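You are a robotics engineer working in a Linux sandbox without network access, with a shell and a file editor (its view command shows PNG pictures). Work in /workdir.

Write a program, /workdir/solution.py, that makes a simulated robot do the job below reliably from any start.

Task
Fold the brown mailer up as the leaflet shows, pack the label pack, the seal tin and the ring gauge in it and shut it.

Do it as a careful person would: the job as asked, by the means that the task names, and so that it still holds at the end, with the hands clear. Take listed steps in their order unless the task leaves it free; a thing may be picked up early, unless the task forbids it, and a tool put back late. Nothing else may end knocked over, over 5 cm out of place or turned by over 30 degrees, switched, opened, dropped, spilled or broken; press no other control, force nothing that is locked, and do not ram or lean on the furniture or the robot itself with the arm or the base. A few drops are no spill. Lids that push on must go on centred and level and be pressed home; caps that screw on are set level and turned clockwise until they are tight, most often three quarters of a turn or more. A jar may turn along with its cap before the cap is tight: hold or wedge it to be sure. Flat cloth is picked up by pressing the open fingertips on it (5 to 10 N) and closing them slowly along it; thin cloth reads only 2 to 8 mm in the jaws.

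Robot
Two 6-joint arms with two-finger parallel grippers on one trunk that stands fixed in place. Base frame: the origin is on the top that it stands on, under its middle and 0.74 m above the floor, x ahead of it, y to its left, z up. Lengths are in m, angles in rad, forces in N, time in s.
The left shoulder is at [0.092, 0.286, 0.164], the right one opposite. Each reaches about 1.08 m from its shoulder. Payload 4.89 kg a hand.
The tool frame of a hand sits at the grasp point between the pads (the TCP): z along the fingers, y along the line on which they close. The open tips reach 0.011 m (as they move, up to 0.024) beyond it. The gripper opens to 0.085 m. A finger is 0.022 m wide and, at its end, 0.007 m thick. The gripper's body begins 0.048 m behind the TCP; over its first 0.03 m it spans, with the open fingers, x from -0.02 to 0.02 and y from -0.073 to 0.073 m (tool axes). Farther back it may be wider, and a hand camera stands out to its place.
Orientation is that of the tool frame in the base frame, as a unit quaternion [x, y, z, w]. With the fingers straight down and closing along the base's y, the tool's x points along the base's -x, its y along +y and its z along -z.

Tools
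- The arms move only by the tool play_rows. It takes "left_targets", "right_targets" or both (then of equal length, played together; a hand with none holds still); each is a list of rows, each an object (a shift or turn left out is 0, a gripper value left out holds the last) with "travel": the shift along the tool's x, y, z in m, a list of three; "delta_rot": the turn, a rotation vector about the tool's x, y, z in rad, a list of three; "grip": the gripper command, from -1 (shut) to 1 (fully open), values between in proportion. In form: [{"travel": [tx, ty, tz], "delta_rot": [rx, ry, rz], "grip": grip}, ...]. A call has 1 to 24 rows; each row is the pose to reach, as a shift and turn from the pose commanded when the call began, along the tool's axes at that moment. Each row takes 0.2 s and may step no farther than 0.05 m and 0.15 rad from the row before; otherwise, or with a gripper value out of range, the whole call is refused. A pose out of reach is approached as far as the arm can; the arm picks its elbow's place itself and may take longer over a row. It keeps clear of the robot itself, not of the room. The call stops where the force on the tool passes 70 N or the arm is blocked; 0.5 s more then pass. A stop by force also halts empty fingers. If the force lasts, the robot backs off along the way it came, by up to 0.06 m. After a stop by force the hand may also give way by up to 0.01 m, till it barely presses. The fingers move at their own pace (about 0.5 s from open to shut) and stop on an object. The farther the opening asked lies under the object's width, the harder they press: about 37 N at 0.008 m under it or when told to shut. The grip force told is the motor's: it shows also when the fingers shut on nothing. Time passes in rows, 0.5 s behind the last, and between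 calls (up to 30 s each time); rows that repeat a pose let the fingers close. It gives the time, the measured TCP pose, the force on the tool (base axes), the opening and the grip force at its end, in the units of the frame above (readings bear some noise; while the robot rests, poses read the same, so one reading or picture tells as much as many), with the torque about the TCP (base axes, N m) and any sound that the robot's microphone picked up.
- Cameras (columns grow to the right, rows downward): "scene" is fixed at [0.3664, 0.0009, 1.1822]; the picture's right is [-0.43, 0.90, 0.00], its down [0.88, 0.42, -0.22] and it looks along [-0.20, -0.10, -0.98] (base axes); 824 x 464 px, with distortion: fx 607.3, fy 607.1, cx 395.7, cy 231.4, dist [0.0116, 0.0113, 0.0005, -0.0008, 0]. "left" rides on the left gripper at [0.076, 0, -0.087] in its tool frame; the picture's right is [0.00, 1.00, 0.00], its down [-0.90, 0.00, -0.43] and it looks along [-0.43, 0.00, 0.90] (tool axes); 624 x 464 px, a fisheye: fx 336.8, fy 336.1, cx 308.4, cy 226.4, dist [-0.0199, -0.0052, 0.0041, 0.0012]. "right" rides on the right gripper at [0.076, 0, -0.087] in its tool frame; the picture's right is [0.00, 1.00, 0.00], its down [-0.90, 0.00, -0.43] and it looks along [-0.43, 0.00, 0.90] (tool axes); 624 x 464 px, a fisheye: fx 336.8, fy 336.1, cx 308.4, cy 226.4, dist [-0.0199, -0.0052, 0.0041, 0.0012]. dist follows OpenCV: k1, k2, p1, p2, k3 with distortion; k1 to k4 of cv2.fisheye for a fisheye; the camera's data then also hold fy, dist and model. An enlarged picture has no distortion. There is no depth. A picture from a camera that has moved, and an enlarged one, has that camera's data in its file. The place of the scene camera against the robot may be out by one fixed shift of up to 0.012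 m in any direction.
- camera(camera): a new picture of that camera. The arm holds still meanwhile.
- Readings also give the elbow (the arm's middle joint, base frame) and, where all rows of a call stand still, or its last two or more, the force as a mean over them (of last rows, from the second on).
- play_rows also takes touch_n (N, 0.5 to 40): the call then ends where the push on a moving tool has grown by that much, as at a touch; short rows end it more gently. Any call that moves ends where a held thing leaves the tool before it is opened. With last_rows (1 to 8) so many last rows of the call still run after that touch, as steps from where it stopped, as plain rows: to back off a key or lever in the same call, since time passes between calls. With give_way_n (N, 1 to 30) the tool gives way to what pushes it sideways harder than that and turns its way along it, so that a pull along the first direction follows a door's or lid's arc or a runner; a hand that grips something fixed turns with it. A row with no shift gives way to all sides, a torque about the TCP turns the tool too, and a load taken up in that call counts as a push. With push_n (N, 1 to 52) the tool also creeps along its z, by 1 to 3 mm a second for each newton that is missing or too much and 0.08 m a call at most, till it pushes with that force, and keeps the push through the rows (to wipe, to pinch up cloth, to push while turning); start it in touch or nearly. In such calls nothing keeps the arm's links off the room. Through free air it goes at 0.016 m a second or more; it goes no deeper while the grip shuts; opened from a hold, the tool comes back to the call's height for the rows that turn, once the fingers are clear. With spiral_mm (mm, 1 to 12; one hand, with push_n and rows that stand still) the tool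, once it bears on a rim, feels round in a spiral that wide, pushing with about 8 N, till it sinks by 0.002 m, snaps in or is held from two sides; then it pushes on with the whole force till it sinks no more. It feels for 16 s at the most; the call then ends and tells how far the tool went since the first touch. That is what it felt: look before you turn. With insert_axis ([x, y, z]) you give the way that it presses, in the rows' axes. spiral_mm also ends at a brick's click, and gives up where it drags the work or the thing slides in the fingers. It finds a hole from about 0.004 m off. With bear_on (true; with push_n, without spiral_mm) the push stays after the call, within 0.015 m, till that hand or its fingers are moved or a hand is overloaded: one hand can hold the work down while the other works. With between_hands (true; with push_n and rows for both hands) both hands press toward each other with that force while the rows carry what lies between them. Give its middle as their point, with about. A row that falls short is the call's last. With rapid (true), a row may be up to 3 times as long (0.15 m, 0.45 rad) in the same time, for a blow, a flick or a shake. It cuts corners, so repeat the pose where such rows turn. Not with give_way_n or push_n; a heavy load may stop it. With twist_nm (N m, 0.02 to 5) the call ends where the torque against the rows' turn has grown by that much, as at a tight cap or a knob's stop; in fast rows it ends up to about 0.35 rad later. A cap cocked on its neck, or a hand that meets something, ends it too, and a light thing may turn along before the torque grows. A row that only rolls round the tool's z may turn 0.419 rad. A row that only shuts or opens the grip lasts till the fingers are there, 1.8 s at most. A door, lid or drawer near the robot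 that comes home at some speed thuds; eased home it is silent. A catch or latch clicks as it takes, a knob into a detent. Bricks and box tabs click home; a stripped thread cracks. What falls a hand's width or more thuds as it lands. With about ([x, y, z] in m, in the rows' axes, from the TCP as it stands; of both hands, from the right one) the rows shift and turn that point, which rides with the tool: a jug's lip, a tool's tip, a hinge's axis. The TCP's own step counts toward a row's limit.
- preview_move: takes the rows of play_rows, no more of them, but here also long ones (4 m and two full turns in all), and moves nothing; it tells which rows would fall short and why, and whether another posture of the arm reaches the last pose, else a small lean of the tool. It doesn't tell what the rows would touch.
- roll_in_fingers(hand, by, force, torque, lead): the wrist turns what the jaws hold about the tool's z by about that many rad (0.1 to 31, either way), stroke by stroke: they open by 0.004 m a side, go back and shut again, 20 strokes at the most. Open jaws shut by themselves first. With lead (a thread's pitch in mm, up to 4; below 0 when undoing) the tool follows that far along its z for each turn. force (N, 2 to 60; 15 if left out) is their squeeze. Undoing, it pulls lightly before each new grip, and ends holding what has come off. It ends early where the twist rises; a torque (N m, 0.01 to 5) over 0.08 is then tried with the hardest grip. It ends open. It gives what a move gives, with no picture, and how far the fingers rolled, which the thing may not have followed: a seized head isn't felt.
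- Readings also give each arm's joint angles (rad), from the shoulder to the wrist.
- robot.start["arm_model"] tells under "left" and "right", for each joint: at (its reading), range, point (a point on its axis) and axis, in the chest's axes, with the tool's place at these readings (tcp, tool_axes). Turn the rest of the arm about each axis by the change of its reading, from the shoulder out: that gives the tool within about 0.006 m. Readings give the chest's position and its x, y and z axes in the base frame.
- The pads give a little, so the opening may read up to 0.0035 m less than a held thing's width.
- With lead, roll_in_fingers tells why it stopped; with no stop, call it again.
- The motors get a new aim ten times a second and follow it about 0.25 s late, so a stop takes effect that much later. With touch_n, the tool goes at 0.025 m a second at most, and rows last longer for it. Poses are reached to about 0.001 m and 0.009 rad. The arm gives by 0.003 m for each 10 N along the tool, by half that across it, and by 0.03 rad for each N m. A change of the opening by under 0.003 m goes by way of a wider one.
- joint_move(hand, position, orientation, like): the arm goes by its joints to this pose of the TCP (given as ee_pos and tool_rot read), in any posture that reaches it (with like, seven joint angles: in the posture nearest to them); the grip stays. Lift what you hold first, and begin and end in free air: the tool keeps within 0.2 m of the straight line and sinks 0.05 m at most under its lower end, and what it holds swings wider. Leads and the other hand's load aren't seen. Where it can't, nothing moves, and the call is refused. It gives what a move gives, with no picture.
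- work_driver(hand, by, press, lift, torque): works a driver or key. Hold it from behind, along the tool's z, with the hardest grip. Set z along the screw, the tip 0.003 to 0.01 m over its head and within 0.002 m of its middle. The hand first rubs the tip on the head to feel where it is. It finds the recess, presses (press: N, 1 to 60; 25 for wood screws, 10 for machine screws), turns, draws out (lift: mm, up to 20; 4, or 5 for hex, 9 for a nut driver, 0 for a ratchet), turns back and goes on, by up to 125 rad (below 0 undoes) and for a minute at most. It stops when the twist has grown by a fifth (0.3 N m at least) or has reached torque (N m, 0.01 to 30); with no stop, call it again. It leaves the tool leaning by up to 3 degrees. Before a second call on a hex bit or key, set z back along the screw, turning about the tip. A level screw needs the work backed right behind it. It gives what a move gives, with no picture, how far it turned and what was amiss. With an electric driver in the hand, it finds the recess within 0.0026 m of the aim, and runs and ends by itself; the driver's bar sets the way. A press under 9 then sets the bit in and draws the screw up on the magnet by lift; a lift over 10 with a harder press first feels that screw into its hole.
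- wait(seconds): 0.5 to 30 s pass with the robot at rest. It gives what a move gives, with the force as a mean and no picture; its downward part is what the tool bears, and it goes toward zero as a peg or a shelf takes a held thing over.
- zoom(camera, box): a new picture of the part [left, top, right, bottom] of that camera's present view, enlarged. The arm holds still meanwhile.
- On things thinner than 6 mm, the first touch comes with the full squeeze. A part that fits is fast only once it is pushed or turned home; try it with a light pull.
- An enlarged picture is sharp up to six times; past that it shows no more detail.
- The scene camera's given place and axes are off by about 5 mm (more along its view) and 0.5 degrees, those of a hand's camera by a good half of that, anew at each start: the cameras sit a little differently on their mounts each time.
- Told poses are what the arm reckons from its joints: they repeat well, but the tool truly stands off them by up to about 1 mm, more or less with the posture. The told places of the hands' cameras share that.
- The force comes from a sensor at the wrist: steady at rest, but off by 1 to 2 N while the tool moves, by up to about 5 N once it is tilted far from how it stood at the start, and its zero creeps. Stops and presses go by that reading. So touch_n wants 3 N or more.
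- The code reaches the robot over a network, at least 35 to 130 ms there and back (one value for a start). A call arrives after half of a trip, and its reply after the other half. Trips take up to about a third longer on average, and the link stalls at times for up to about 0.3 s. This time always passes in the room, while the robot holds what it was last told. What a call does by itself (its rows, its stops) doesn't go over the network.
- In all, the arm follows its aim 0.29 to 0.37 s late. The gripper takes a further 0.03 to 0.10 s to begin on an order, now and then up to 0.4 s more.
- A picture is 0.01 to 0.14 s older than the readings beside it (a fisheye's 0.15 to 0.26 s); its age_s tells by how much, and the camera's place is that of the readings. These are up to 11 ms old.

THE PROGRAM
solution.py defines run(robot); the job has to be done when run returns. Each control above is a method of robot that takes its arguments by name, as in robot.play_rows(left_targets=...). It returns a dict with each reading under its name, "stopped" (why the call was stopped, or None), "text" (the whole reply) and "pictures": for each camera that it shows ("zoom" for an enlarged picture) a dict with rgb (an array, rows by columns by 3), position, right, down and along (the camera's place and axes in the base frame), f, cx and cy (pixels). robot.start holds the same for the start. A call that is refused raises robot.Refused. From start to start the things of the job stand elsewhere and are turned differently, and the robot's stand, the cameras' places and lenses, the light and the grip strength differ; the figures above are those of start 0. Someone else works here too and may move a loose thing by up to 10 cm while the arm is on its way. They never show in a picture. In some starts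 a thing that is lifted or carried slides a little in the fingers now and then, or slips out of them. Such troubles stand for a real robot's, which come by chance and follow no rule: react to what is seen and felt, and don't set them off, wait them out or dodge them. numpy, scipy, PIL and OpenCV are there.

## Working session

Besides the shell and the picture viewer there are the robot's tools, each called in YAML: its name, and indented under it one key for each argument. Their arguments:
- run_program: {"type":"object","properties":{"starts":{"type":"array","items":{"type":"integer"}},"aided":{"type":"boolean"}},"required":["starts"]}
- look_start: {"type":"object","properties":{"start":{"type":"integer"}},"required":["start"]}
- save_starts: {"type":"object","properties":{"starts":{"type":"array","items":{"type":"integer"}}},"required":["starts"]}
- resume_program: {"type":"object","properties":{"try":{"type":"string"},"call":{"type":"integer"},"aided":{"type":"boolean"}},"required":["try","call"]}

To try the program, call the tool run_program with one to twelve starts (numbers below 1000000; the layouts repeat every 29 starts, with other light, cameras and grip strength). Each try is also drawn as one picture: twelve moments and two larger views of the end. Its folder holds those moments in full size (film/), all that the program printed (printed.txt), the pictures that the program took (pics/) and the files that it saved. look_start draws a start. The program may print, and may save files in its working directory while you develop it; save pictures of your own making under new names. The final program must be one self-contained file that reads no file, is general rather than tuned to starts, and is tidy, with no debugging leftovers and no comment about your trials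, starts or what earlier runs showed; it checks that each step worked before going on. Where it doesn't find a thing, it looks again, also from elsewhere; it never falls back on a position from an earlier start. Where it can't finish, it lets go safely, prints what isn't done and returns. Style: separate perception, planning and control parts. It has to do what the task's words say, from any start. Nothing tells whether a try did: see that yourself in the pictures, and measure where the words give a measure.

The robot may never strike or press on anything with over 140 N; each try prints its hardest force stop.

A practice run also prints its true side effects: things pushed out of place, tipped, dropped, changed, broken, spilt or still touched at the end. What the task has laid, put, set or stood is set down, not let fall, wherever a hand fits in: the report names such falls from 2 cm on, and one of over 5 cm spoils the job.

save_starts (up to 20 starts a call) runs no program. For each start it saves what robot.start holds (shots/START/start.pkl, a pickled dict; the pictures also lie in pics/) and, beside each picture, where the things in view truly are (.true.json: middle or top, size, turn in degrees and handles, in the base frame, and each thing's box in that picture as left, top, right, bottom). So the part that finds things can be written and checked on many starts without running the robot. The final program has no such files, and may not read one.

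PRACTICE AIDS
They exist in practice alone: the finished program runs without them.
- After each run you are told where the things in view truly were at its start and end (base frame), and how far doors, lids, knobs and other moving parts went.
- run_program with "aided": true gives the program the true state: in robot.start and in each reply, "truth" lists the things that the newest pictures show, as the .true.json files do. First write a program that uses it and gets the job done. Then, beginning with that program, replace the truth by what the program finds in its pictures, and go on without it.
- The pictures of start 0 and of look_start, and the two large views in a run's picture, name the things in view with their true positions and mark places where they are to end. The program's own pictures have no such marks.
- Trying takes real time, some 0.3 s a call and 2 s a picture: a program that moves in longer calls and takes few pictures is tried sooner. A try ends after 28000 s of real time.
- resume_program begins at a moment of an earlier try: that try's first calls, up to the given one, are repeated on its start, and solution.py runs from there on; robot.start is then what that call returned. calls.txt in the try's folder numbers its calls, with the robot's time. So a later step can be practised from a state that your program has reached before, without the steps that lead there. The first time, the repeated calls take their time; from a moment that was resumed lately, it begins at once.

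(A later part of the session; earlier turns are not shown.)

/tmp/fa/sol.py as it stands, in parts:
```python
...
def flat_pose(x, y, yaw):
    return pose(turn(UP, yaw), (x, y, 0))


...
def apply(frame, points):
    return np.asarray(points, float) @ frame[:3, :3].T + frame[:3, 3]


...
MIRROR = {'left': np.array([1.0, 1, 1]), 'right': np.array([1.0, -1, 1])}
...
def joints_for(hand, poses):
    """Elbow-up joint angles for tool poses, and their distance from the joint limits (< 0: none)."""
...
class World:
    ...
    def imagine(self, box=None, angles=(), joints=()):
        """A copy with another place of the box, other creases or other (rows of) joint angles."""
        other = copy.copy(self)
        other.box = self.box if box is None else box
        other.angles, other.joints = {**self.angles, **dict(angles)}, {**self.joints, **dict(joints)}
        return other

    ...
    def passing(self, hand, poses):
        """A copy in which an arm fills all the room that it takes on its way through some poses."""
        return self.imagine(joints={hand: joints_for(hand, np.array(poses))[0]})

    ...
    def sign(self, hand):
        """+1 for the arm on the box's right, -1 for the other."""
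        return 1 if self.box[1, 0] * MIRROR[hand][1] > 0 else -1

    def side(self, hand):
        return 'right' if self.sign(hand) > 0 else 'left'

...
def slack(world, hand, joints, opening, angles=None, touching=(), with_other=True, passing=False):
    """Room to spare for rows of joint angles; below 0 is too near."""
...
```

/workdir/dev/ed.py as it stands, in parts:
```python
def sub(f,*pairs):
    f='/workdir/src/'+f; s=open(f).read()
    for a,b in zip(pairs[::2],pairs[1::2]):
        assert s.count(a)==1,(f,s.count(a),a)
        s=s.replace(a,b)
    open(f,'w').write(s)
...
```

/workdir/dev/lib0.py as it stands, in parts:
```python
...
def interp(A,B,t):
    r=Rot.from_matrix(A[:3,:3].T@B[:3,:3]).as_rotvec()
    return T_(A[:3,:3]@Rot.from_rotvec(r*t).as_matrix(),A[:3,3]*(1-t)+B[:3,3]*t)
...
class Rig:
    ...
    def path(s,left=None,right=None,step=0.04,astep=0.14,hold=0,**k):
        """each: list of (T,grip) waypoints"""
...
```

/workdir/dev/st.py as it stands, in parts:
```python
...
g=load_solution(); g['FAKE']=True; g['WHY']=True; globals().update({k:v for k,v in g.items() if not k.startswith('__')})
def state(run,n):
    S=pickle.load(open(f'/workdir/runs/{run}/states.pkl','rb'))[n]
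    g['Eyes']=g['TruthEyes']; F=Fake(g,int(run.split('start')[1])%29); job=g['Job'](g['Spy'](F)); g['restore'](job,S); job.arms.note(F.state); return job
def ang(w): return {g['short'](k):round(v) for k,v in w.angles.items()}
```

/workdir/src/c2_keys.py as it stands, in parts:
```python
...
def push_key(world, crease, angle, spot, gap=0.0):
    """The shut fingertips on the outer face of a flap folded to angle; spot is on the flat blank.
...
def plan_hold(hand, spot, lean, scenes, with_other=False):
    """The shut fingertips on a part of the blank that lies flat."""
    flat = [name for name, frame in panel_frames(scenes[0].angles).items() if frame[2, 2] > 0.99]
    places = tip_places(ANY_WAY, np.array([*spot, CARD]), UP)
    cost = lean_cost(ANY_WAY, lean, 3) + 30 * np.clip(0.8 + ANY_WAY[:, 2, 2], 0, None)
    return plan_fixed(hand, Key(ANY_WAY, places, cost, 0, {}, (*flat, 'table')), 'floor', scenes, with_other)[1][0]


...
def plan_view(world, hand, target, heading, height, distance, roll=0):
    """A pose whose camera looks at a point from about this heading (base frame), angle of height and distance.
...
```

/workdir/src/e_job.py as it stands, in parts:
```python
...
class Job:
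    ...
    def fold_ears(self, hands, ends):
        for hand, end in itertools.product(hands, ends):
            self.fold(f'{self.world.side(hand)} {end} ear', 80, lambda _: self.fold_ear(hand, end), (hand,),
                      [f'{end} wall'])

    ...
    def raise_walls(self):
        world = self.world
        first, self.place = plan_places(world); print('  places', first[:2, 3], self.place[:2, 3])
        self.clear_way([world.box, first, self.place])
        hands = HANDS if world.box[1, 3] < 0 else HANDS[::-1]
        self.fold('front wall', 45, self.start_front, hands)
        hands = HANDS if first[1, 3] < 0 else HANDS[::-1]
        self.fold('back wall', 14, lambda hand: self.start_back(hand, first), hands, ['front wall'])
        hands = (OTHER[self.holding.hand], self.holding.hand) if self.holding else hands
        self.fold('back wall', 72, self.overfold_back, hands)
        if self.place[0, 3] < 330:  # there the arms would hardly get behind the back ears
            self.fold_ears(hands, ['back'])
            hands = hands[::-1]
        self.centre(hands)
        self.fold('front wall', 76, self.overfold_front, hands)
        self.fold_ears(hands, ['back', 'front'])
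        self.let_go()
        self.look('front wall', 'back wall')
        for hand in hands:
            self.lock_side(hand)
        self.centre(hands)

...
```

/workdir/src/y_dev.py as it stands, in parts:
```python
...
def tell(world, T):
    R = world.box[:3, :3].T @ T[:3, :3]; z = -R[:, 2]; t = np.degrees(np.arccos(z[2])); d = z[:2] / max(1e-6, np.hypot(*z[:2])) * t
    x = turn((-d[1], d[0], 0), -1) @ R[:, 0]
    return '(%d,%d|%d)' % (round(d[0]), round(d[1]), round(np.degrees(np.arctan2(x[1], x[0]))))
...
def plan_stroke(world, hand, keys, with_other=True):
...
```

```bash
cd /workdir; cat dev/B dev/R dev/FA dev/st.py dev/ed.py; cat dev/fake.py; ls dev; ls runs | grep 043
```

```text
#!/bin/bash
# B [extra files]: dev build (with logging layer)
cd /workdir; P=""; [ -f src/b_perception.py ] && P=src/b_perception.py
cat src/a_model.py $P src/c_plan.py src/c2_keys.py src/d_control.py src/e_job.py src/z_run.py src/y_dev.py "$@" > solution.py; python3 -m py_compile solution.py
#!/bin/bash
# R try N [tail] : build with the saved states up to step N of that try
cd /workdir; dev/B $3; f=$(find runs/$1* -name "states.pkl" | head -1)
python3 -c "
import pickle,base64;d=pickle.load(open('$f','rb'))[:$2+1];print('call',d[-1]['call']);open('solution.py','a').write('STATE = %r\n'%base64.b64encode(pickle.dumps(d)).decode())"
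#!/bin/bash
# offline run over layouts
cd /workdir; export OMP_NUM_THREADS=1; mkdir -p /tmp/fa; cp solution.py /tmp/fa/sol.py
echo ${@:-$(seq 0 28)} | tr ' ' '\n' | xargs -P2 -I{} sh -c 'SOL=/tmp/fa/sol.py /usr/bin/env python3 dev/fake.py {} > /tmp/fa/{}.txt 2>&1'
for s in ${@:-$(seq 0 28)}; do echo "$s: $(grep -v -E '^(==|The mailer is)' /tmp/fa/$s.txt | uniq | tail -7 | cut -c1-170 | tr '\n' '|' | sed 's/Not done[^|]*//')"; done
"""load the solution and a saved state: from st import *; job=state('038_start5',19)"""
import sys,os,pickle; sys.path.insert(0,'/workdir/dev'); os.environ['OMP_NUM_THREADS']='1'
from fake import *
g=load_solution(); g['FAKE']=True; g['WHY']=True; globals().update({k:v for k,v in g.items() if not k.startswith('__')})
def state(run,n):
    S=pickle.load(open(f'/workdir/runs/{run}/states.pkl','rb'))[n]
    g['Eyes']=g['TruthEyes']; F=Fake(g,int(run.split('start')[1])%29); job=g['Job'](g['Spy'](F)); g['restore'](job,S); job.arms.note(F.state); return job
def ang(w): return {g['short'](k):round(v) for k,v in w.angles.items()}
def sub(f,*pairs):
    f='/workdir/src/'+f; s=open(f).read()
    for a,b in zip(pairs[::2],pairs[1::2]):
        assert s.count(a)==1,(f,s.count(a),a)
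        s=s.replace(a,b)
    open(f,'w').write(s)
def cut(f,a,b,new):
    f='/workdir/src/'+f; s=open(f).read(); i=s.index(a); j=s.index(b,i) if b else len(s); open(f,'w').write(s[:i]+new+s[j:])
"""kinematic stand-in for the robot, to try the planning offline"""
import pickle, json, time, sys
def load_solution():
    g={}; exec(compile(open(__import__('os').environ.get('SOL','/workdir/solution.py')).read(),'solution.py','exec'),g); return g
class Fake:
    class Refused(Exception): pass
    def __init__(s,g,start,box=None):
        import numpy as np
        s.g=g; s.np=np; d=pickle.load(open(f'/workdir/shots/{start}/start.pkl','rb')); T={}
        sys.path.insert(0,'/workdir/dev'); import layouts; T=layouts.truth(start)
        T={k:v for k,v in T.items() if not k.startswith('brown mailer ')}
        if box: T['brown mailer'].update(centre=[box[0]/1000,box[1]/1000,.002],yaw=box[2])
        d['truth']=list(T.values()); s.start=d; s.state={k:v for k,v in d.items() if k!='pictures'}; s.state['text']=''; s.state['stopped']=None
        s.cmd={h:g['pose'](g['Rotation'].from_quat(d[h+'_tool_rot']).as_matrix(),1000*np.array(d[h+'_ee_pos'])) for h in g['HANDS']}
        s.trace=[]
        g['Arms'].press=lambda *a,**k:0.0
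    def pinch(s,h):
        import inspect
        names=[f.function for f in inspect.stack(0)]
        if 'drive_home' in names and 'unpinch' not in names: s.state['text']='click click'
        return ('pinch' in names or 'start_back' in names) and 'travel' not in names
    def put(s,h,T):
        g=s.g; s.cmd[h]=T; q,room=g['joints_for'](h,T)
        if room[0]<0: print('   FAKE: out of range',h,q)
        s.state.update({h+'_ee_pos':(T[:3,3]/1000).tolist(),h+'_tool_rot':g['Rotation'].from_matrix(T[:3,:3]).as_quat().tolist(),h+'_joint angles':s.np.insert(q[0],2,0).tolist()})
    def play_rows(s,**k):
        s.state['text']=''
        g=s.g; np=s.np
        for h in g['HANDS']:
            rows=k.get(h+'_targets')
            if rows:
                C=s.cmd[h]; prev=C
                for r in rows:
                    T=C@g['pose'](g['Rotation'].from_rotvec(r['delta_rot']).as_matrix(),1000*np.array(r['travel']))
                    d,a=g['apart'](prev,T); assert d<50 and a<0.15,(d,a); prev=T
                s.put(h,T); w=(rows[-1]['grip']+1)/2*0.085; was=s.state[h+'_grip_width']; s.state[h+'_grip_width']=0.052 if w==0 and (was==0.052 or was>0.08 and T[2,3]<45) else 0.003 if w==0 and s.pinch(h) else w; s.state['time']+=0.2*len(rows)+0.7
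        return dict(s.state)
    def joint_move(s,hand,position,orientation,like=None):
        s.put(hand,s.g['pose'](s.g['Rotation'].from_quat(orientation).as_matrix(),1000*s.np.array(position))); return dict(s.state)
    def wait(s,seconds): s.state['text']=''; s.state['time']+=seconds; return dict(s.state)
    def zoom(s,**k): return dict(s.state)
    def camera(s,**k): return dict(s.state,pictures=s.start['pictures'])
if __name__=='__main__':
    g=load_solution(); t=time.time()
    box=[float(v) for v in sys.argv[2].split(',')] if len(sys.argv)>2 else None
    import os; g['FAKE']=True; g['WHY']=bool(os.environ.get('WHY'))
    F=Fake(g,int(sys.argv[1]),box); g['run'](F); import resource; print('MB',resource.getrusage(resource.RUSAGE_SELF).ru_maxrss//1024,'cpu',round(time.time()-t,1),'sim',round(F.state['time']))
B
F
FA
R
a1.py
a2.py
an7.py
b
cam.py
e1.py
e2.py
e3.py
e4.py
e5.py
e6.py
e7.py
e8.py
e9.py
ed.py
fake.py
feas.py
g1.py
geom.py
grect.py
kin.py
layouts.py
lib0.py
m.py
maps.py
overview.py
p1.py
p2.py
p3.py
p4.py
pt.py
r1.py
r2.py
r3.py
st.py
sv.py
t.py
043_start29
043_start30
043_start31
043_start32
043_start33
043_start36
043_start37
043_start38
043_start39
043_start40
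043_start45
043_start53
```

```bash
cd /workdir; grep -v '^ *$' runs/043_start37/printed.txt | cut -c1-200 | sed -n 1,220p
```

```text
  see find_table_edge 398
  see find_mailer [-1.7 -1.2] -0.8 0.00
  see calibrate [-0.8  0.9] -0.5 0.00
  see find_things lp [-1.4  1.4  0. ] -3 st [ 4.8 -3.7  0. ]  rg [5.9 5.7 0. ]  cpu 8
  places [353.   0.] [343.   0.]
== 0 moving the seal tin aside 26
  see locate st [-0.8 -2.1  0. ] 
31 64s grip left 51.5 F [1,0,2] [-2,1,-2] 
36 73s felt 0.8 F [1,0,3] [-2,0,-2] 
  see locate st [-1.3 -1.8  0. ] 
  see track [-0.3  0.7] -0.5 0.98
45 86s after F [1,0,-2] [-2,1,-2] 
== 1 folding the front wall 45
  see track [-0.6  0.5] -0.5 0.99
56 110s table -0.6 F [8,-2,28] [0,1,3] 
59 115s edge 5.3 F [6,2,27] [-2,-14,0] 
60 116s start F [6,3,27] [-2,-9,0] fw=28
61 118s drop F [6,3,27] [0,0,0] fw=8
62 119s edge 5.3 F [6,3,27] [-1,-11,1] 
63 122s lifted F [6,3,27] [0,-5,2] fw=58
  see track [-1.3  0.5] -0.4 0.98 fw 63/64
72 143s after F [0,0,-2] [-2,1,-3] fw=64
== 2 folding the back wall 72
76 153s slid F [0,1,-2] [0,1,-2] fw=62
83 172s tipped F [4,4,27] [-3,-2,0] fw=44 bw=65 lid=2 box [ 0 34 53] 0 65
87 181s down F [0,0,-1] [0,0,-1] fw=62 bw=32
  see track [-1.5 -0.4] -0.5 0.89 bw 29/28 fw 61/63
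97 198s after F [2,7,29] [-2,-1,-3] bw=28
== 3 folding the back wall 97
110 239s over F [2,5,28] [-2,2,8] bw=142 lbe=-12 rbe=-12
  see track [-1.1 -1.2] -0.6 0.93 bw 82/83
115 251s after F [2,5,28] [-2,0,-2] bw=83 lbe=-1 rbe=-1
== 4 sliding the mailer 115
115 251s after F [2,5,28] [-2,0,-2] 
== 5 folding the front wall 115
125 281s over F [2,4,28] [-1,-2,6] fw=142 lfe=-12 rfe=-12 box [1 2 2] 0 0
  see track [-1.1 -1.1] -0.8 0.91 fw 84/85
129 288s after F [1,4,27] [-2,0,-2] fw=85 lfe=-1 rfe=-1
== 6 folding the left back ear 129
132 307s over F [1,4,27] [-2,-1,-1] bw=79 lbe=153
  see track [-1.3 -1.4] -0.8 0.92 lbe 89/90 bw 75/77
136 314s after F [1,4,27] [-2,0,-2] bw=77 lbe=90
== 7 folding the left front ear 136
139 332s over F [1,3,27] [-2,1,0] fw=80 lfe=153
  see track [-1.  -1.3] -0.8 0.93 lfe 89/90 fw 80/80
143 340s after F [1,2,28] [-2,0,-3] lfe=90
== 8 folding the right back ear 143
153 376s over F [4,0,1] [-11,-2,22] bw=74 low=4 rbe=139 rlw=69 row=-5 box [-13   4   8] 3 4
  see track [-2.1 -1.3] 0.0 0.83 rbe 81/82 bw 76/78
159 389s after F [0,0,-2] [0,0,-2] bw=78 lid=-1 low=1 rbe=82 rlw=38 row=-2 box [3 2 2] 0 1
== 9 folding the right front ear 159
166 413s over F [1,0,0] [-1,6,25] rfe=159 box [3 2 2] 0 0
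  see track [-1.1 -0.9] -0.1 0.84 rfe 92/94 fw 80/80
170 421s after F [0,-1,-2] [0,6,25] rfe=94
  see track [-0.8 -1.1] -0.2 0.82 fw 79/80 bw 77/78
== 10 folding the left outer wall 176
182 449s tipped F [0,0,2] [0,0,0] fw=89 low=53 box [-41   0  82] 0 56
  see track [-0.7  0.1] -0.3 0.86 low 27/26 fw 81/85 bw 77/76
191 465s after F [1,0,-2] [-2,-1,-2] fw=85 bw=76 low=26
== 11 locking the left outer wall 191
196 481s upright F [0,0,1] [-2,-1,-2] bw=88 lid=0 box [ 0 -5  2] 0 0
199 493s rolling F [1,-1,0] [-1,-1,0] low=90 lwt=93 liw=10 box [ 2 -7  2] 0 1
  # 200 play_rows stopped in row 12 (right hand): the held thing left the tool; the commanded pose is now the measured one
201 498s rolled F [-1,0,0] [1,0,-2] lwt=79 liw=101 box [ 0 -7  2] 0 0
202 499s pinch 9.5 F [0,0,0] [1,0,-2]  box [ 0 -7  2] 0 0
204 503s down F [-1,0,-1] [-2,5,21]  box [ 0 -7  2] 0 0
205 504s down F [-1,0,-1] [-2,7,27]  box [ 0 -7  2] 0 0
  # 206 play_rows heard: click, click
206 506s down F [-1,0,-2] [-3,6,36]  box [ 0 -7  2] 0 0
  see track [-0.7 -0.8] -0.7 0.83 low 90/90 bw 86/87 lid 3/1
217 526s after F [1,0,-2] [-2,0,-2] liw=99 box [1 1 2] 1 1
== 12 folding the right outer wall 217
223 547s tipped F [0,-1,1] [1,-1,-1] fw=88 rbe=84 box [42  1 82] 1 55
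  see track [-0.2  0.2] -0.7 0.83 row 25/25 fw 89/89 bw 87/87
232 563s after F [1,-1,-1] [-2,0,-2] rbe=81 row=25
== 13 locking the right outer wall 232
237 577s upright F [0,0,-2] [0,1,1] lid=3 box [-1 -8  2] 0 0
240 590s rolling F [2,0,2] [-1,0,0] bw=85 tf=3 rbe=90 rlw=84 row=90 rwt=92 riw=10 box [ -2 -16   2] 0 0
241 593s rolled F [-1,0,3] [2,0,0] bw=84 lid=5 rfe=90 rlw=50 rwt=72 riw=108 box [  0 -15   2] 1 0
  # 242 play_rows stopped in row 1 (left hand): the held thing left the tool; the commanded pose is now the measured one
243 595s pinch 9.5 F [-1,-2,1] [1,1,0] rwt=77 riw=103 box [  0 -15   2] 1 0
245 598s down F [2,5,22] [1,1,0]  box [  0 -15   2] 1 0
246 599s down F [3,4,28] [1,1,0]  box [  0 -15   2] 1 0
247 601s down F [1,5,36] [1,0,0] tf=2 box [  0 -15   2] 1 0
  see track [ 0.2 -0.7] -0.5 0.84 row 92/90 bw 83/84 lid 4/1
261 629s pinch 9.5 F [1,-1,6] [-2,0,-2] rlw=64 rwt=80 riw=101 box [0 2 4] 0 2
263 632s down F [2,-3,19] [-2,0,-2]  box [0 2 2] 0 1
265 635s down F [2,-3,28] [-2,0,-2]  box [0 2 2] 0 0
  # 266 play_rows heard: click, click
266 637s down F [3,-1,37] [-2,0,-2]  box [0 2 2] 0 0
  see track [-0.1 -0.4] -0.4 0.81 row 91/90 bw 82/83 lid 3/0
278 661s upright F [0,0,-2] [0,1,1] lid=7 lwt=80 riw=99 box [  0 -13   2] -1 1
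281 675s rolling F [1,0,0] [0,0,0] rlw=91 box [  0 -10   2] 0 0
282 678s rolled F [-9,-4,15] [7,3,-8] lid=32 tf=-8 rlw=85 box [-4 -3 17] 1 13
283 680s pinch 10.4 F [-8,-6,16] [5,3,-8]  box [-4 -3 16] 1 13
284 681s down F [-7,-5,18] [5,3,-8]  box [-3 -2 16] 1 12
285 682s down F [-6,-4,27] [5,1,-9]  box [-4 -2 15] 1 12
286 684s down F [-6,-2,33] [5,0,-9]  box [-4 -1 15] 0 11
  see track [-0.1 -0.1] -0.6 0.82 row 92/90 bw 83/83 lid 16/16
303 723s upright F [0,0,-2] [-1,0,0] lid=22 tf=-4 rlw=83 box [ -1 -11   2] 0 0
307 739s rolling F [0,-2,0] [0,1,0] rlw=121 box [ -1 -11   2] 0 0
308 742s rolled F [-3,-4,2] [3,3,-1] lid=32 tf=-8 rlw=85 box [-1 -5  9] 1 5
309 744s pinch 9.5 F [-2,-4,2] [1,3,-1]  box [-1 -5  9] 1 5
311 747s down F [-3,-3,17] [3,1,-2]  box [-2 -4  6] 0 4
312 748s down F [-3,-2,26] [3,-1,-2] tf=-10 box [-3 -4  5] 0 3
313 750s down F [-2,0,35] [3,-2,-2]  box [-3 -3  5] -1 2
  see track [-0.1 -1. ] -0.2 0.83 row 92/90 bw 82/83 lid 17/16
325 776s after F [0,0,-2] [-2,0,-3] lid=16 tf=-4
== 14 sliding the mailer 325
325 776s after F [0,0,-2] [-2,0,-3] 
== 15 packing the label pack 325
  see locate lp [-0.7 -0.7  0. ] -3
330 788s grip right 52.4 F [0,0,-2] [0,-1,-1] 
336 802s felt 1.6 F [-1,0,-2] [-1,0,1] 
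  see locate lp [-1. -1.  0.] -1
  see track [-0.3 -0.7] -0.4 0.83
345 813s after F [0,0,-2] [-2,0,-3] 
== 16 packing the seal tin 345
  see locate st [ 0.5 -0.9  0. ] 
351 826s grip left 51.5 F [0,0,0] [-2,0,-2] 
357 838s felt 1.8 F [0,1,3] [-2,0,-2] lid=14 box [0 2 2] 1 0
  see locate st [ 0.6 -2.5  0. ] 
  see track [-0.6 -0.4] -0.6 0.83
367 854s after F [0,1,-2] [-2,0,-2] 
== 17 packing the ring gauge 367
  see locate rg [0. 0. 0.] 
372 863s grip left 51.2 F [1,0,0] [-2,0,-2] 
378 876s felt 1.8 F [1,0,1] [-2,0,-2] 
  see locate rg [ 0.1 -0.8  0. ] 
  see track [-0.2 -0.6] -0.6 0.82
387 887s after F [0,-1,-2] [-2,0,-2] 
== 18 folding the right lid wing 387
394 918s over F [1,-1,-2] [-1,1,0] rlw=152
  see track [-0.2 -0.5] -0.4 0.97 rlw 87/85 lid 15/14
404 937s after F [1,-1,-2] [-2,0,-3] rlw=85
== 19 folding the left lid wing 404
411 968s over F [2,0,1] [-3,-1,-1] lid=12 llw=154 box [ 0 -2  2] 0 0
  see track [ 0.2 -0.5] -0.6 0.95 llw 93/92 lid 13/13
421 987s after F [0,-1,-2] [-2,0,-2] llw=92
== 20 folding the tuck flap 421
433 1026s tucked F [0,2,23] [-1,-4,-5] tf=104
  see track [-0.2 -0.6] -0.4 0.96 tf 61/61 lid 12/12
444 1049s after F [0,1,-2] [-2,-1,-2] tf=61
== 21 folding the lid 444
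453 1074s astride F [1,4,24] [-1,-1,3] lid=16 tf=71
454 1078s 36 F [1,4,24] [0,0,3] lid=36 tf=85 rlw=87
455 1080s swung F [2,3,24] [-1,-4,3] lid=49 tf=124
456 1082s entered F [2,3,24] [-1,-1,2] lid=62 tf=119
457 1086s home F [2,3,24] [-1,0,6] lid=85 tf=53 rlw=89
  see track [-0.7 -1.2] -0.6 0.94 lid 56/55 tf 58/61
476 1144s astride F [0,0,0] [-2,5,24] bw=89 lid=54 tf=81
477 1147s 36 F [1,-1,1] [-3,5,24] tf=87
478 1149s swung F [-2,-4,1] [-2,5,24] lid=59 tf=120 box [1 0 2] 1 0
479 1151s entered F [1,-2,0] [-2,4,24] lid=68 tf=108 box [1 0 2] 1 0
480 1154s home F [0,-1,2] [-2,4,24] lid=94 tf=86 box [1 0 2] 1 0
  see track [-0.7 -1.2] -0.2 0.96 lid 85/94 tf 89/86
490 1186s after F [0,0,-2] [-3,-1,-2] 
The mailer is folded, packed and shut.
MB 213 cpu 76
BRIEF 4:stmx0 13:ltrowx4 14:stmx0 21:ftlx2 last 21 folding the lid
```

```bash
cd /workdir; for s in 30 31 33 36 38 40 45; do echo "#### $s"; grep -v '^ *$' runs/043_start$s/printed.txt | awk '/^== .* locking/{p=1} /^== .* (folding|sliding|packing)/{p=0} p' | cut -c1-150 | head -44; done
```

```text
#### 30
== 10 locking the left outer wall 169
174 453s upright F [-1,1,-1] [-4,-1,1] bw=88 lid=0 box [ 1 -3  2] 0 0
177 465s rolling F [0,0,-1] [-1,-1,2] low=90 lwt=92 liw=11 box [ 2 -5  2] 0 0
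178 468s rolled F [0,1,2] [-1,-2,-3] lfe=90 lwt=70 liw=110 box [ 0 -5  4] 0 1
179 474s pinch 9.4 F [0,1,1] [0,-2,-3]  box [ 0 -5  4] 0 1
181 478s down F [-1,1,-2] [-2,4,20]  box [ 0 -5  2] 0 0
182 479s down F [-1,1,-2] [-1,4,28]  box [ 0 -5  2] 0 0
183 481s down F [-1,1,-2] [-2,6,37] lwt=72 liw=108 box [ 0 -5  2] 0 0
  see track [ 0.1 -0.9] -0.6 0.87 low 91/90 bw 89/88 lid -1/0
197 509s pinch 9.7 F [1,-3,0] [-1,-1,1] lwt=75 liw=105
199 512s down F [0,-2,1] [-3,4,19] 
200 514s down F [0,-2,1] [-4,7,31] 
200 514s down F [0,-2,1] [-4,7,31] 
  see track [ 0.7 -1. ] -0.4 0.85 low 90/90 bw 90/88 lid -2/0
212 536s upright F [-1,1,0] [-4,-1,1] liw=104 box [-2 -3  2] 0 0
215 550s rolling F [-1,1,0] [-1,-1,1]  box [-2 -3  2] 0 0
216 553s rolled F [-1,1,-1] [0,0,0] lwt=80 liw=100 box [-1 -3  2] 0 0
217 555s pinch 9.4 F [-1,1,-1] [0,-1,1]  box [ 0 -3  2] 0 0
219 558s down F [-1,0,-1] [-3,4,20]  box [ 0 -3  2] 0 0
220 560s down F [-1,0,-1] [-3,6,26]  box [ 0 -4  2] 0 0
  # 221 play_rows heard: click, click
221 561s down F [-1,0,-1] [-3,6,37]  box [ 0 -4  2] 0 0
  see track [ 0.1 -0.6] -0.0 0.86 low 90/90 bw 90/89 lid -2/0
233 587s after F [1,-2,0] [-4,0,1] 
== 12 locking the right outer wall 249
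253 639s upright F [2,-3,0] [0,0,1] tf=-2 box [-1 -2  2] 0 0
256 652s rolling F [0,-1,2] [-1,0,0] bw=86 tf=0 rbe=90 rlw=84 row=90 rwt=93 riw=10 box [-3 -9  2] -1 0
257 655s rolled F [-4,0,1] [2,0,0] bw=84 lid=5 tf=-2 rfe=90 rlw=56 rwt=70 riw=107 box [ 1 -8  2] 0 0
258 656s pinch 9.4 F [-2,-1,0] [1,1,0] riw=110 box [-1 -8  2] 0 0
260 660s down F [1,5,22] [1,1,0]  box [ 0 -8  2] 0 0
261 661s down F [0,4,28] [1,1,0] rwt=71 box [-1 -8  2] 0 0
262 663s down F [0,6,35] [2,0,0] rwt=79 riw=102 box [-1 -8  2] 0 0
  see track [0.1 0. ] -0.1 0.86 row 91/90 bw 84/84 lid 2/1
276 690s pinch 9.7 F [0,-1,7] [-4,-1,1] rlw=66 box [0 1 4] 1 3
278 693s down F [1,-2,19] [-4,-1,1]  box [0 1 3] 0 2
280 696s down F [2,-3,28] [-4,-1,1] 
  # 281 play_rows heard: click, click
281 698s down F [1,-2,35] [-4,-1,1] 
  see track [0.3 0.1] 0.2 0.85 row 91/90 bw 83/83 lid 1/0
288 708s after F [2,-3,0] [-4,-1,0] lid=0 riw=100
#### 31
== 11 locking the left outer wall 187
192 487s upright F [0,1,0] [-1,0,0] bw=91
195 499s rolling F [2,0,7] [1,1,0] bw=86 lid=2 tf=4 box [  8 -17   5] 0 2
196 502s rolled F [2,0,6] [1,1,0] lfe=88 lbe=85 box [  8 -17   5] 0 2
197 504s pinch 3.1 F [-1,0,2] [3,1,0] fw=84 lfe=90 lbe=90 box [  0 -15   2] 0 0
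199 507s down F [-2,-1,-1] [2,2,20] bw=88 lid=-1 box [  1 -16   2] 0 0
202 511s down F [-2,-2,-3] [2,0,25] bw=92 lid=-8 tf=7 box [  1 -15   2] 0 0
203 513s down F [-2,-2,-3] [0,4,39]  box [  1 -15   2] 0 0
  see track [ 0.8 -1.8] -0.2 0.90 low 27/25 bw 82/84 lid 4/1
locking the left outer wall: the right hand has no room at pose 11 of 18
  see track [ 0.7 -1.9] -0.3 0.91 low 27/25 bw 82/84 lid 3/1
locking the left outer wall: the right hand has no room at pose 11 of 18
  see track [ 0.7 -1.9] -0.3 0.91 low 28/25 bw 82/84 lid 3/1
locking the left outer wall: the right hand has no room at pose 11 of 18
  see track [ 0.8 -1.9] -0.3 0.91 low 28/25 bw 82/84 lid 3/1
226 546s after F [-1,0,0] [-1,0,-1] bw=84 lid=1 tf=1 box [-1  2  2] 0 0
Giving up: locking the left outer wall did not work. Not done: fold the mailer up; pack the label pack; pack the seal tin; pack the ring gauge; shut t
MB 208 cpu 55
BRIEF 4:stmx0 11:ltlowx4 last 11 locking the left outer wall
#### 33
== 10 locking the left outer wall 161
locking the left outer wall: the right hand has no room at pose 11 of 18
  see track [-0.   0.1] 0.1 0.91 low 29/26 bw 69/72 lid 3/0
locking the left outer wall: the right hand has no room at pose 11 of 18
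  see track [-0.   0.1] 0.0 0.90 low 29/26 bw 69/72 lid 3/0
locking the left outer wall: the right hand has no room at pose 11 of 18
  see track [-0.   0.1] 0.0 0.90 low 29/26 bw 69/72 lid 4/0
locking the left outer wall: the right hand has no room at pose 11 of 18
  see track [-0.1  0.1] 0.0 0.90 low 29/26 bw 69/72 lid 4/0
177 430s after F [3,0,3] [-3,2,-1] 
Giving up: locking the left outer wall did not work. Not done: fold the mailer up; pack the label pack; pack the seal tin; pack the ring gauge; shut t
MB 212 cpu 50
BRIEF 3:stmx0 10:ltlowx4 last 10 locking the left outer wall
#### 36
== 10 locking the right outer wall 168
173 440s upright F [2,1,-2] [0,0,0] bw=90 box [ 0 -4  2] 0 0
176 452s rolling F [1,0,0] [0,0,0] row=90 rwt=92 riw=11 box [-1 -5  2] 0 0
177 456s rolled F [1,-1,-3] [-1,1,1] rfe=90 rwt=71 riw=109 box [ 0 -5  3] 0 1
178 457s pinch 9.1 F [1,-1,-2] [0,0,0]  box [ 0 -4  2] 0 1
180 460s down F [2,5,20] [0,0,0]  box [ 0 -4  2] 0 0
181 461s down F [4,7,29] [0,0,-1] rwt=72 riw=108 box [ 0 -4  2] 0 0
  # 182 play_rows heard: click, click
182 463s down F [4,8,33] [0,0,0] rwt=80 riw=100 box [ 0 -4  2] 0 0
  see track [ 0.2 -0.4] -0.5 0.91 row 91/90 bw 89/90 lid 3/-0
193 483s after F [2,0,-2] [2,0,0] 
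== 12 locking the left outer wall 208
213 532s upright F [0,0,0] [2,0,0] lid=2 box [ 0 -2  2] 0 0
216 545s rolling F [1,0,1] [1,1,1] low=90 lwt=92 liw=10 box [ 1 -4  2] 0 0
217 548s rolled F [0,0,1] [0,0,-3] lfe=90 lwt=70 liw=110 box [ 0 -3  3] 0 1
218 549s pinch 9.1 F [1,0,1] [0,0,-3]  box [ 0 -3  3] 0 1
220 553s down F [0,0,-1] [-1,5,19] lwt=79 liw=101 box [ 0 -3  2] 0 0
  # 221 play_rows heard: click, click
221 555s down F [0,0,-1] [-1,6,24]  box [ 0 -3  2] 0 0
  see track [-0.1  0.6] -0.0 0.94 low 90/90 bw 89/91 lid 5/1
237 588s upright F [0,0,0] [2,0,0] liw=99 box [ 0 -6  2] 0 0
240 602s rolling F [0,0,0] [1,1,0]  box [ 0 -6  2] 0 0
241 605s rolled F [-1,0,-1] [1,0,0] lwt=81 box [ 0 -7  2] 0 0
242 606s pinch 9.6 F [-1,0,-1] [1,0,0]  box [ 1 -7  2] 0 0
244 610s down F [-1,0,-1] [1,4,20]  box [ 1 -7  2] 0 0
245 611s down F [-1,0,-1] [0,7,29]  box [ 1 -7  2] 0 0
246 613s down F [-1,0,-1] [0,8,35]  box [ 1 -7  2] 0 0
  see track [0.5 0.1] 0.2 0.93 low 90/90 bw 88/91 lid 5/1
263 652s upright F [0,0,-1] [2,1,0] lid=5 box [ 1 -2  2] 0 0
266 667s rolling F [-1,1,0] [1,1,0]  box [ 1 -3  2] 0 0
267 670s rolled F [-1,1,0] [1,1,0] liw=97 box [ 1 -4  2] 0 0
268 671s pinch 9.6 F [-1,1,0] [1,0,0]  box [ 1 -4  2] 0 0
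270 674s down F [-1,1,0] [-1,6,21]  box [ 1 -4  2] 0 0
271 676s down F [-1,0,0] [-2,9,30]  box [ 1 -4  2] 0 0
272 677s down F [-1,0,0] [-2,10,36] lwt=83 box [ 1 -4  2] 0 0
  see track [-0.2 -0.2] 0.1 0.93 low 90/90 bw 88/91 lid 6/1
289 716s upright F [0,0,0] [2,0,0]  box [ 0 -4  2] 0 0
292 730s rolling F [-1,0,0] [1,0,0]  box [-1 -5  2] 0 0
293 734s rolled F [0,0,0] [1,0,0]  box [ 0 -6  2] 0 0
294 735s pinch 9.6 F [0,0,0] [0,0,0]  box [ 0 -6  2] 0 0
296 738s down F [0,0,0] [-2,6,21]  box [ 0 -6  2] 0 0
297 740s down F [0,0,0] [-2,9,29]  box [ 0 -6  2] 0 0
298 741s down F [0,0,0] [-3,10,35]  box [ 0 -6  2] 0 0
  see track [-0.3 -0.6] 0.3 0.93 low 90/90 bw 88/91 lid 6/1
#### 38
== 11 locking the left outer wall 187
192 494s upright F [-1,1,0] [0,0,2] bw=91
195 506s rolling F [1,0,6] [-1,-1,1] bw=87 tf=4 low=25 box [  5 -14   4] 0 2
196 509s rolled F [0,1,5] [-1,0,1] lfe=90 lbe=89 box [  4 -14   4] 0 1
197 510s pinch 3.2 F [-2,0,2] [1,0,1]  box [  0 -14   2] 0 1
199 514s down F [-2,0,1] [0,3,19]  box [  0 -14   2] 0 1
200 515s down F [-3,0,1] [0,3,26] bw=89 lid=-2 box [  0 -14   2] 0 0
202 518s down F [-3,-1,0] [-1,0,31] bw=92 lid=-7 tf=7 box [  0 -14   2] 0 0
  see track [1.4 0.5] -0.2 0.92 low 24/25 bw 83/84 lid 2/1
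218 552s upright F [-1,1,0] [0,0,1] lid=1 tf=1
221 565s rolling F [0,1,0] [-1,-1,2] bw=91 low=90 lwt=93 liw=10 box [ 0 -2  2] 0 0
222 568s rolled F [-1,1,0] [0,-1,-1] lwt=69 liw=109
223 570s pinch 9.1 F [0,1,1] [-1,-1,-1] 
225 573s down F [0,0,0] [-3,4,20] 
226 575s down F [-1,0,0] [-4,6,29]  box [ 0 -2  2] 0 0
227 576s down F [-1,0,0] [-5,8,35] lwt=71 box [ 0 -2  2] 0 0
  see track [1.2 0.1] -0.4 0.88 low 90/90 bw 90/91 lid 4/2
243 610s upright F [-1,0,0] [1,0,1] lid=3 lwt=74 liw=105 box [-2 -1  2] 0 0
246 625s rolling F [-1,1,0] [-1,0,0] 
  # 247 play_rows heard: click, click
247 628s rolled F [0,0,0] [-1,-1,0] lwt=80 liw=100
248 629s pinch 9.7 F [1,1,0] [-1,0,0] 
250 632s down F [1,0,0] [-3,5,20] 
251 634s down F [1,0,0] [-4,7,27] 
252 635s down F [1,0,0] [-5,9,36] 
  see track [ 1.1 -0.2] -0.8 0.91 low 90/90 bw 90/91 lid 3/1
269 674s upright F [-1,1,0] [0,0,2]  box [-2 -2  2] 0 0
272 688s rolling F [-1,1,-1] [0,0,1]  box [-2 -3  2] 0 0
273 691s rolled F [1,1,1] [-1,0,0]  box [-1 -3  2] 0 0
274 693s pinch 9.1 F [1,0,1] [-1,0,0]  box [-1 -3  2] 0 0
276 696s down F [1,0,1] [-4,5,20]  box [-1 -3  2] 0 0
277 697s down F [1,0,1] [-4,6,27]  box [-1 -3  2] 0 0
278 699s down F [0,0,1] [-5,9,36]  box [-1 -3  2] 0 0
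  see track [ 0.7 -0.1] -0.5 0.92 low 90/90 bw 90/91 lid 4/1
290 725s after F [2,1,0] [0,-1,2] 
== 13 locking the right outer wall 306
311 778s upright F [2,1,-1] [0,0,1]  box [-1 -2  2] 0 0
314 790s rolling F [0,0,1] [-1,0,1] row=90 rwt=93 riw=10 box [-3 -3  2] -1 0
315 794s rolled F [-1,1,-3] [1,0,1] rfe=90 rbe=90 rwt=70 riw=106 box [ 1 -2  2] 0 1
316 795s pinch 9.7 F [-1,0,-2] [0,0,2] riw=110 box [ 0 -2  3] 0 0
318 799s down F [-3,5,21] [2,0,0]  box [-1 -2  2] 0 0
319 800s down F [-2,7,30] [3,0,0] rwt=72 riw=108 box [-1 -2  2] 0 0
  # 320 play_rows heard: click, click
320 802s down F [-1,8,34] [3,0,0] rwt=80 riw=100 box [-1 -2  2] 0 0
#### 40
== 11 locking the left outer wall 178
183 460s upright F [1,0,0] [1,-1,0] bw=91 box [ 1 -2  2] 0 0
186 472s rolling F [1,0,6] [0,0,1] bw=82 lid=4 tf=7 box [ 11 -25   5] 0 2
187 476s rolled F [1,0,5] [0,-1,1] lbe=79 box [ 10 -25   5] 0 2
188 477s pinch 3.2 F [-2,-1,0] [2,0,1] lid=2 lbe=90 box [  1 -22   2] 0 1
191 481s down F [-3,-2,-3] [3,-1,18] bw=87 lid=-2 box [  1 -21   2] 0 0
194 486s down F [-4,-4,-5] [1,-3,27] fw=83 bw=92 lid=-10 tf=9 box [  2 -20   2] 1 0
195 487s down F [-4,-4,-5] [2,1,36]  box [  2 -20   2] 1 0
  see track [-1.2 -1.8] 0.3 0.85 low 73/25 bw 82/83 lid 4/1
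211 522s upright F [0,0,0] [1,-1,0] lid=2 tf=1 lbe=88
214 538s rolling F [-1,1,0] [0,0,1] 
215 541s rolled F [0,0,-1] [0,0,0] 
216 542s pinch 3.2 F [-1,0,-1] [1,0,1] lfe=88
218 545s down F [-2,0,0] [0,2,18] 
219 547s down F [-2,0,0] [-1,5,29] 
220 548s down F [-2,0,0] [-2,6,33] 
  see track [-0.9 -1.2] 0.1 0.95 low 26/25 bw 82/83 lid 3/1
locking the left outer wall: the right hand has no room at pose 11 of 18
  see track [-0.9 -1.3] 0.1 0.95 low 27/25 bw 82/83 lid 3/1
locking the left outer wall: the right hand has no room at pose 11 of 18
  see track [-0.9 -1.3] 0.1 0.95 low 28/25 bw 82/83 lid 3/1
240 582s after F [1,-1,0] [1,-1,0] bw=83
Giving up: locking the left outer wall did not work. Not done: fold the mailer up; pack the label pack; pack the seal tin; pack the ring gauge; shut t
MB 212 cpu 52
BRIEF 4:stmx0 11:ltlowx4 last 11 locking the left outer wall
#### 45
== 12 locking the left outer wall 203
208 503s upright F [1,0,0] [0,0,-1] bw=91 box [-2 -2  2] 0 0
211 515s rolling F [2,0,5] [0,-1,-1] bw=79 lid=8 tf=5 llw=-4 box [ 13 -27   7] 0 3
212 518s rolled F [2,0,4] [0,-1,0] lbe=74 box [ 12 -27   6] 0 3
213 520s pinch 3.1 F [-1,0,0] [3,-1,1] bw=82 lid=4 lbe=89 box [ -1 -22   2] 0 1
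218 528s down F [-3,-3,-7] [3,-1,20] fw=83 bw=92 lid=-10 tf=7 lfe=90 box [  1 -20   2] 1 0
219 529s down F [-3,-3,-7] [2,1,25]  box [  1 -20   2] 1 0
222 534s down F [-3,-3,-7] [2,7,34]  box [  1 -20   2] 1 0
  see track [ 2.1 -0. ] 0.1 0.90 low 21/20 bw 83/83 lid 2/1
238 571s upright F [1,0,0] [0,0,-2] lid=1 tf=1 lfe=92 low=20 box [-2 -1  2] 0 0
241 584s rolling F [4,0,4] [-2,-2,2] bw=86 tf=4 low=90 lwt=73 liw=19 box [  4 -15   3] 0 1
  # 242 play_rows stopped in row 12 (right hand): the held thing left the tool; the commanded pose is now the measured one
244 590s rolled F [0,-1,1] [1,-3,25] lid=3 lfe=90 lwt=82 liw=86 box [ -1 -14   2] 0 0
245 592s pinch 17.9 F [0,-1,1] [1,-3,25]  box [ -1 -14   2] 0 0
246 594s up 17.6 F [1,-1,2] [1,-6,11] liw=88 box [ -1 -13   2] 0 0
locking the left outer wall: the side wall sticks
  see track [ 1.5 -0.3] 0.2 0.87 low 89/90 bw 82/83 lid 3/1
262 629s upright F [1,0,-1] [-1,0,-2] bw=90 tf=1 lwt=46 liw=60 box [-2 -5  2] 0 0
265 644s rolling F [2,-1,-1] [-6,3,22] lfe=86 low=48 lwt=67 liw=50 box [-1 -5  2] 0 0
266 647s rolled F [5,-1,5] [-1,-2,3] bw=87 lid=5 lfe=96 lbe=130 low=52 lwt=85 liw=29 box [  6 -10   4] 1 2
267 652s pinch 72.5 F [4,-1,5] [-1,-2,3]  box [  5 -10   4] 1 1
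268 654s up 66.9 F [4,-1,4] [-2,-2,3] lfe=100 lbe=129 low=53 box [  5 -10   4] 1 1
locking the left outer wall: the side wall sticks
  see track [1.8 0.5] -0.3 0.78 low 40/39 bw 81/81 lid 3/1 cpu 4
locking the left outer wall: the right hand has no room at pose 11 of 18
  see track [ 1.8 -0.6] -0.6 0.85 low 40/39 bw 80/81 lid 4/1
286 691s after F [1,1,0] [-1,0,-2] bw=81 lid=1 lfe=78 lbe=91 low=39 lwt=60 liw=23 box [-2  1  2] 0 0
Giving up: locking the left outer wall did not work. Not done: fold the mailer up; pack the label pack; pack the seal tin; pack the ring gauge; shut t
MB 212 cpu 59
BRIEF 5:stmx0 12:ltlowx4 last 12 locking the left outer wall
```

```bash
cd /workdir; cp -r src bak/src_043; python3 - <<'E'
import sys; sys.path.insert(0,'dev')
from ed import *
sub('e_job.py',"""        if self.place[0, 3] < 330:  # there the arms would hardly get behind the back ears
            self.fold_ears(hands, ['back'])
            hands = hands[::-1]
""","")
E
dev/B; cat > /tmp/ear.py <<'E'
from st import *
import itertools
job=state('043_start37',6); w=job.world; w.things={}; w.table_edge=347; g['WHY']=False
print(ang(w))
for x,y,yaw in [(311,0,90),(318,0,90),(325,0,90),(332,0,90),(342,0,90),(311,30,90),(311,60,90),(311,-30,90),(311,0,100),(311,0,80),(323,30,90),(323,-20,90)]:
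  for bw in (83,76):
    ww=w.imagine(flat_pose(x,y,yaw),{'back wall':bw})
    worker='right'; holder='left'; sign=ww.sign(holder)
    try:
        at=plan_hold(holder,(182*sign,np.clip(x+42-347,8,38)),(10*sign,-20),[ww]); ww=ww.passing(holder,[at])
        ww.joints[holder]=ww.joints[holder][0]
        post=plan_view(ww,worker,apply(ww.box,(0,20,65)),58*MIRROR[worker][1],47,390); ww.joints[worker]=joints_for(worker,post)[0][0]
        crease=ww.side(worker)+' back ear'
        spot=lambda a:(131*ww.sign(worker),np.interp(a,(40,90),(80,69)))
        key=lambda a,gap=0.:push_key(ww,crease,a,spot(a),gap)
        keys=[key(0,14)._replace(touching=())]+[key(a) for a in np.linspace(0,154,14)]+[key(a) for a in np.linspace(154,92,5)[1:]]+[key(87,12)]
        c,poses=plan_stroke(ww,worker,keys)
        sl=[slack(ww,worker,joints_for(worker,p)[0],0,{**ww.angles,**k.angles},k.touching)[0] for p,k in zip(poses,keys)]
        try: legs=g['_plan_travel'](ww,worker,poses[0],0); tr=len(legs)
        except Failed: tr='X'
        print(x,y,yaw,bw,round(c,1),'travel',tr,np.round(sl[:7],1),' '.join(tell(ww,T) for T in poses[:6]))
    except Failed as e: print(x,y,yaw,bw,e)
E
cd dev; PYTHONPATH=. python3 /tmp/ear.py
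```

```text
Traceback (most recent call last):
  File "/tmp/ear.py", line 1, in <module>
    from st import *
  File "/workdir/dev/st.py", line 4, in <module>
    g=load_solution(); g['FAKE']=True; g['WHY']=True; globals().update({k:v for k,v in g.items() if not k.startswith('__')})
  File "/workdir/dev/fake.py", line 4, in load_solution
    g={}; exec(compile(open(__import__('os').environ.get('SOL','/workdir/solution.py')).read(),'solution.py','exec'),g); return g
          ~~~~^^^^^^^^^^^^^^^^^^^^^^^^^^^^^^^^^^^^^^^^^^^^^^^^^^^^^^^^^^^^^^^^^^^^^^^^^^^^^^^^^^^^^^^^^^^^^^^^^^^^^^^^^
  File "solution.py", line 13, in <module>
ModuleNotFoundError: No module named 'cv2'
```

```bash
cd /workdir; cat > dev/P <<'E'
#!/bin/bash
PYTHONPATH=$PYTHONPATH:/workdir/dev OMP_NUM_THREADS=1 python3 "$@"
E
chmod +x dev/P; dev/P /tmp/ear.py
```

```text
{'f': 0, 'fw': 84, 'bw': 81, 'lid': 4, 'tf': -1, 'lfe': 0, 'lbe': 1, 'llw': 1, 'low': 0, 'lwt': 0, 'liw': -1, 'rfe': 3, 'rbe': -3, 'rlw': -2, 'row': 3, 'rwt': 0, 'riw': 0}
311 0 90 83 53.8 travel 3 [ 5.6  5.9  6.7  8.   9.7 12.7 13.7] (-50,-20|-75) (-50,-20|-75) (-50,-20|-75) (-40,-20|-60) (-40,-20|-60) (-40,-20|-60)
311 0 90 76 56.9 travel X [ 4.   5.7  6.4  8.5 11.6 16.4 14.4] (-50,-20|120) (-50,-20|120) (-50,-20|120) (-50,-20|120) (-50,-20|120) (-50,-20|135)
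318 0 90 83 50.8 travel 2 [ 3.8  6.5  7.   8.   7.3 10.1  9.2] (-30,-10|135) (-30,-10|150) (-30,-10|150) (-30,-10|165) (-30,-10|165) (-30,-10|180)
318 0 90 76 53.9 travel 2 [ 4.5  6.2  7.9 10.8 14.  16.4 14.4] (-50,-20|-45) (-50,-20|-45) (-50,-20|-45) (-50,-20|-45) (-50,-20|-45) (-50,-20|-45)
325 0 90 83 49.5 travel 2 [ 3.8  6.5  7.   8.   7.3 10.1  9.2] (-30,-10|135) (-30,-10|150) (-30,-10|150) (-30,-10|165) (-30,-10|165) (-30,-10|180)
325 0 90 76 52.7 travel 2 [ 4.5  6.2  7.9 10.8 14.  16.4 14.4] (-50,-20|-45) (-50,-20|-45) (-50,-20|-45) (-50,-20|-45) (-50,-20|-45) (-50,-20|-45)
332 0 90 83 48.5 travel 2 [ 3.8  6.5  7.   8.   7.3 10.1  9.2] (-30,-10|135) (-30,-10|150) (-30,-10|150) (-30,-10|165) (-30,-10|165) (-30,-10|180)
332 0 90 76 51.7 travel 2 [ 4.5  6.2  7.9 10.8 14.  16.4 14.4] (-50,-20|-45) (-50,-20|-45) (-50,-20|-45) (-50,-20|-45) (-50,-20|-45) (-50,-20|-45)
342 0 90 83 47.4 travel 2 [ 3.8  6.5  7.   8.   7.3 10.1  9.2] (-30,-10|135) (-30,-10|150) (-30,-10|150) (-30,-10|165) (-30,-10|165) (-30,-10|180)
342 0 90 76 50.8 travel 2 [ 4.5  6.2  7.9 10.8 14.  16.4 14.4] (-50,-20|-45) (-50,-20|-45) (-50,-20|-45) (-50,-20|-45) (-50,-20|-45) (-50,-20|-45)
311 30 90 83 49.6 travel 2 [ 3.8  5.2  7.   8.   7.3 10.1  9.2] (-30,-10|135) (-30,-10|135) (-30,-10|150) (-30,-10|165) (-30,-10|165) (-30,-10|180)
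311 30 90 76 55.9 travel 3 [ 4.8  5.7  6.4  8.5 11.6 16.4 14.4] (-50,-20|120) (-50,-20|120) (-50,-20|120) (-50,-20|120) (-50,-20|120) (-50,-20|135)
311 60 90 83 47.8 travel 2 [ 3.8  5.2  7.   8.   7.3 10.1  9.2] (-30,-10|135) (-30,-10|135) (-30,-10|150) (-30,-10|165) (-30,-10|165) (-30,-10|180)
311 60 90 76 54.5 travel 3 [ 6.4  6.9  9.2 11.9 14.8 17.9 14.7] (-50,-20|-30) (-50,-20|-30) (-50,-20|-30) (-50,-20|-30) (-50,-20|-30) (-50,-20|-30)
311 -30 90 83 54.1 travel 3 [ 5.6  5.9  6.7  8.8  9.7 12.7 13.7] (-50,-20|-75) (-50,-20|-75) (-50,-20|-75) (-50,-20|-75) (-40,-20|-60) (-40,-20|-60)
311 -30 90 76 56.7 travel 3 [ 4.1  5.7  6.4  8.5 11.6 16.4 14.4] (-50,-20|-60) (-50,-20|-60) (-50,-20|-60) (-50,-20|-60) (-50,-20|-60) (-50,-20|-45)
311 0 100 83 41.8 travel 2 [ 5.5  6.7  8.2 10.8  9.7  7.  11.5] (-40,-10|150) (-40,-10|150) (-40,-10|150) (-40,-10|150) (-40,-10|150) (-40,-10|150)
311 0 100 76 41.7 travel 2 [ 8.9  7.2  8.6 11.3 14.3 16.9 14.4] (-50,-10|-45) (-50,-10|-45) (-50,-10|-45) (-50,-10|-45) (-50,-10|-45) (-50,-10|-45)
311 0 80 83 75.2 travel 3 [1.6 5.3 6.9 6.8 7.  7.  8.5] (-40,-30|150) (-30,-30|165) (-30,-20|165) (-30,-20|165) (-30,-20|165) (-30,-20|165)
311 0 80 76 84.7 travel 3 [1.  5.1 6.2 7.6 9.1 9.5 9.8] (-40,-30|-15) (-30,-20|-15) (-30,-20|-15) (-30,-20|-15) (-30,-20|-15) (-30,-20|-15)
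323 30 90 83 48.1 travel 2 [ 3.8  5.2  7.   8.   7.3 10.1  9.2] (-30,-10|135) (-30,-10|135) (-30,-10|150) (-30,-10|165) (-30,-10|165) (-30,-10|180)
323 30 90 76 53.0 travel 2 [ 6.4  6.9  9.2 11.9 14.8 17.9 14.7] (-50,-20|-30) (-50,-20|-30) (-50,-20|-30) (-50,-20|-30) (-50,-20|-30) (-50,-20|-30)
323 -20 90 83 51.5 travel 2 [ 6.5  7.   8.8 11.3 14.2 17.  15.5] (-50,-20|135) (-50,-20|135) (-50,-20|135) (-50,-20|135) (-50,-20|135) (-50,-20|150)
323 -20 90 76 52.8 travel 2 [ 4.5  6.2  7.9 10.8 14.  16.4 14.4] (-50,-20|-45) (-50,-20|-45) (-50,-20|-45) (-50,-20|-45) (-50,-20|-45) (-50,-20|-45)
```

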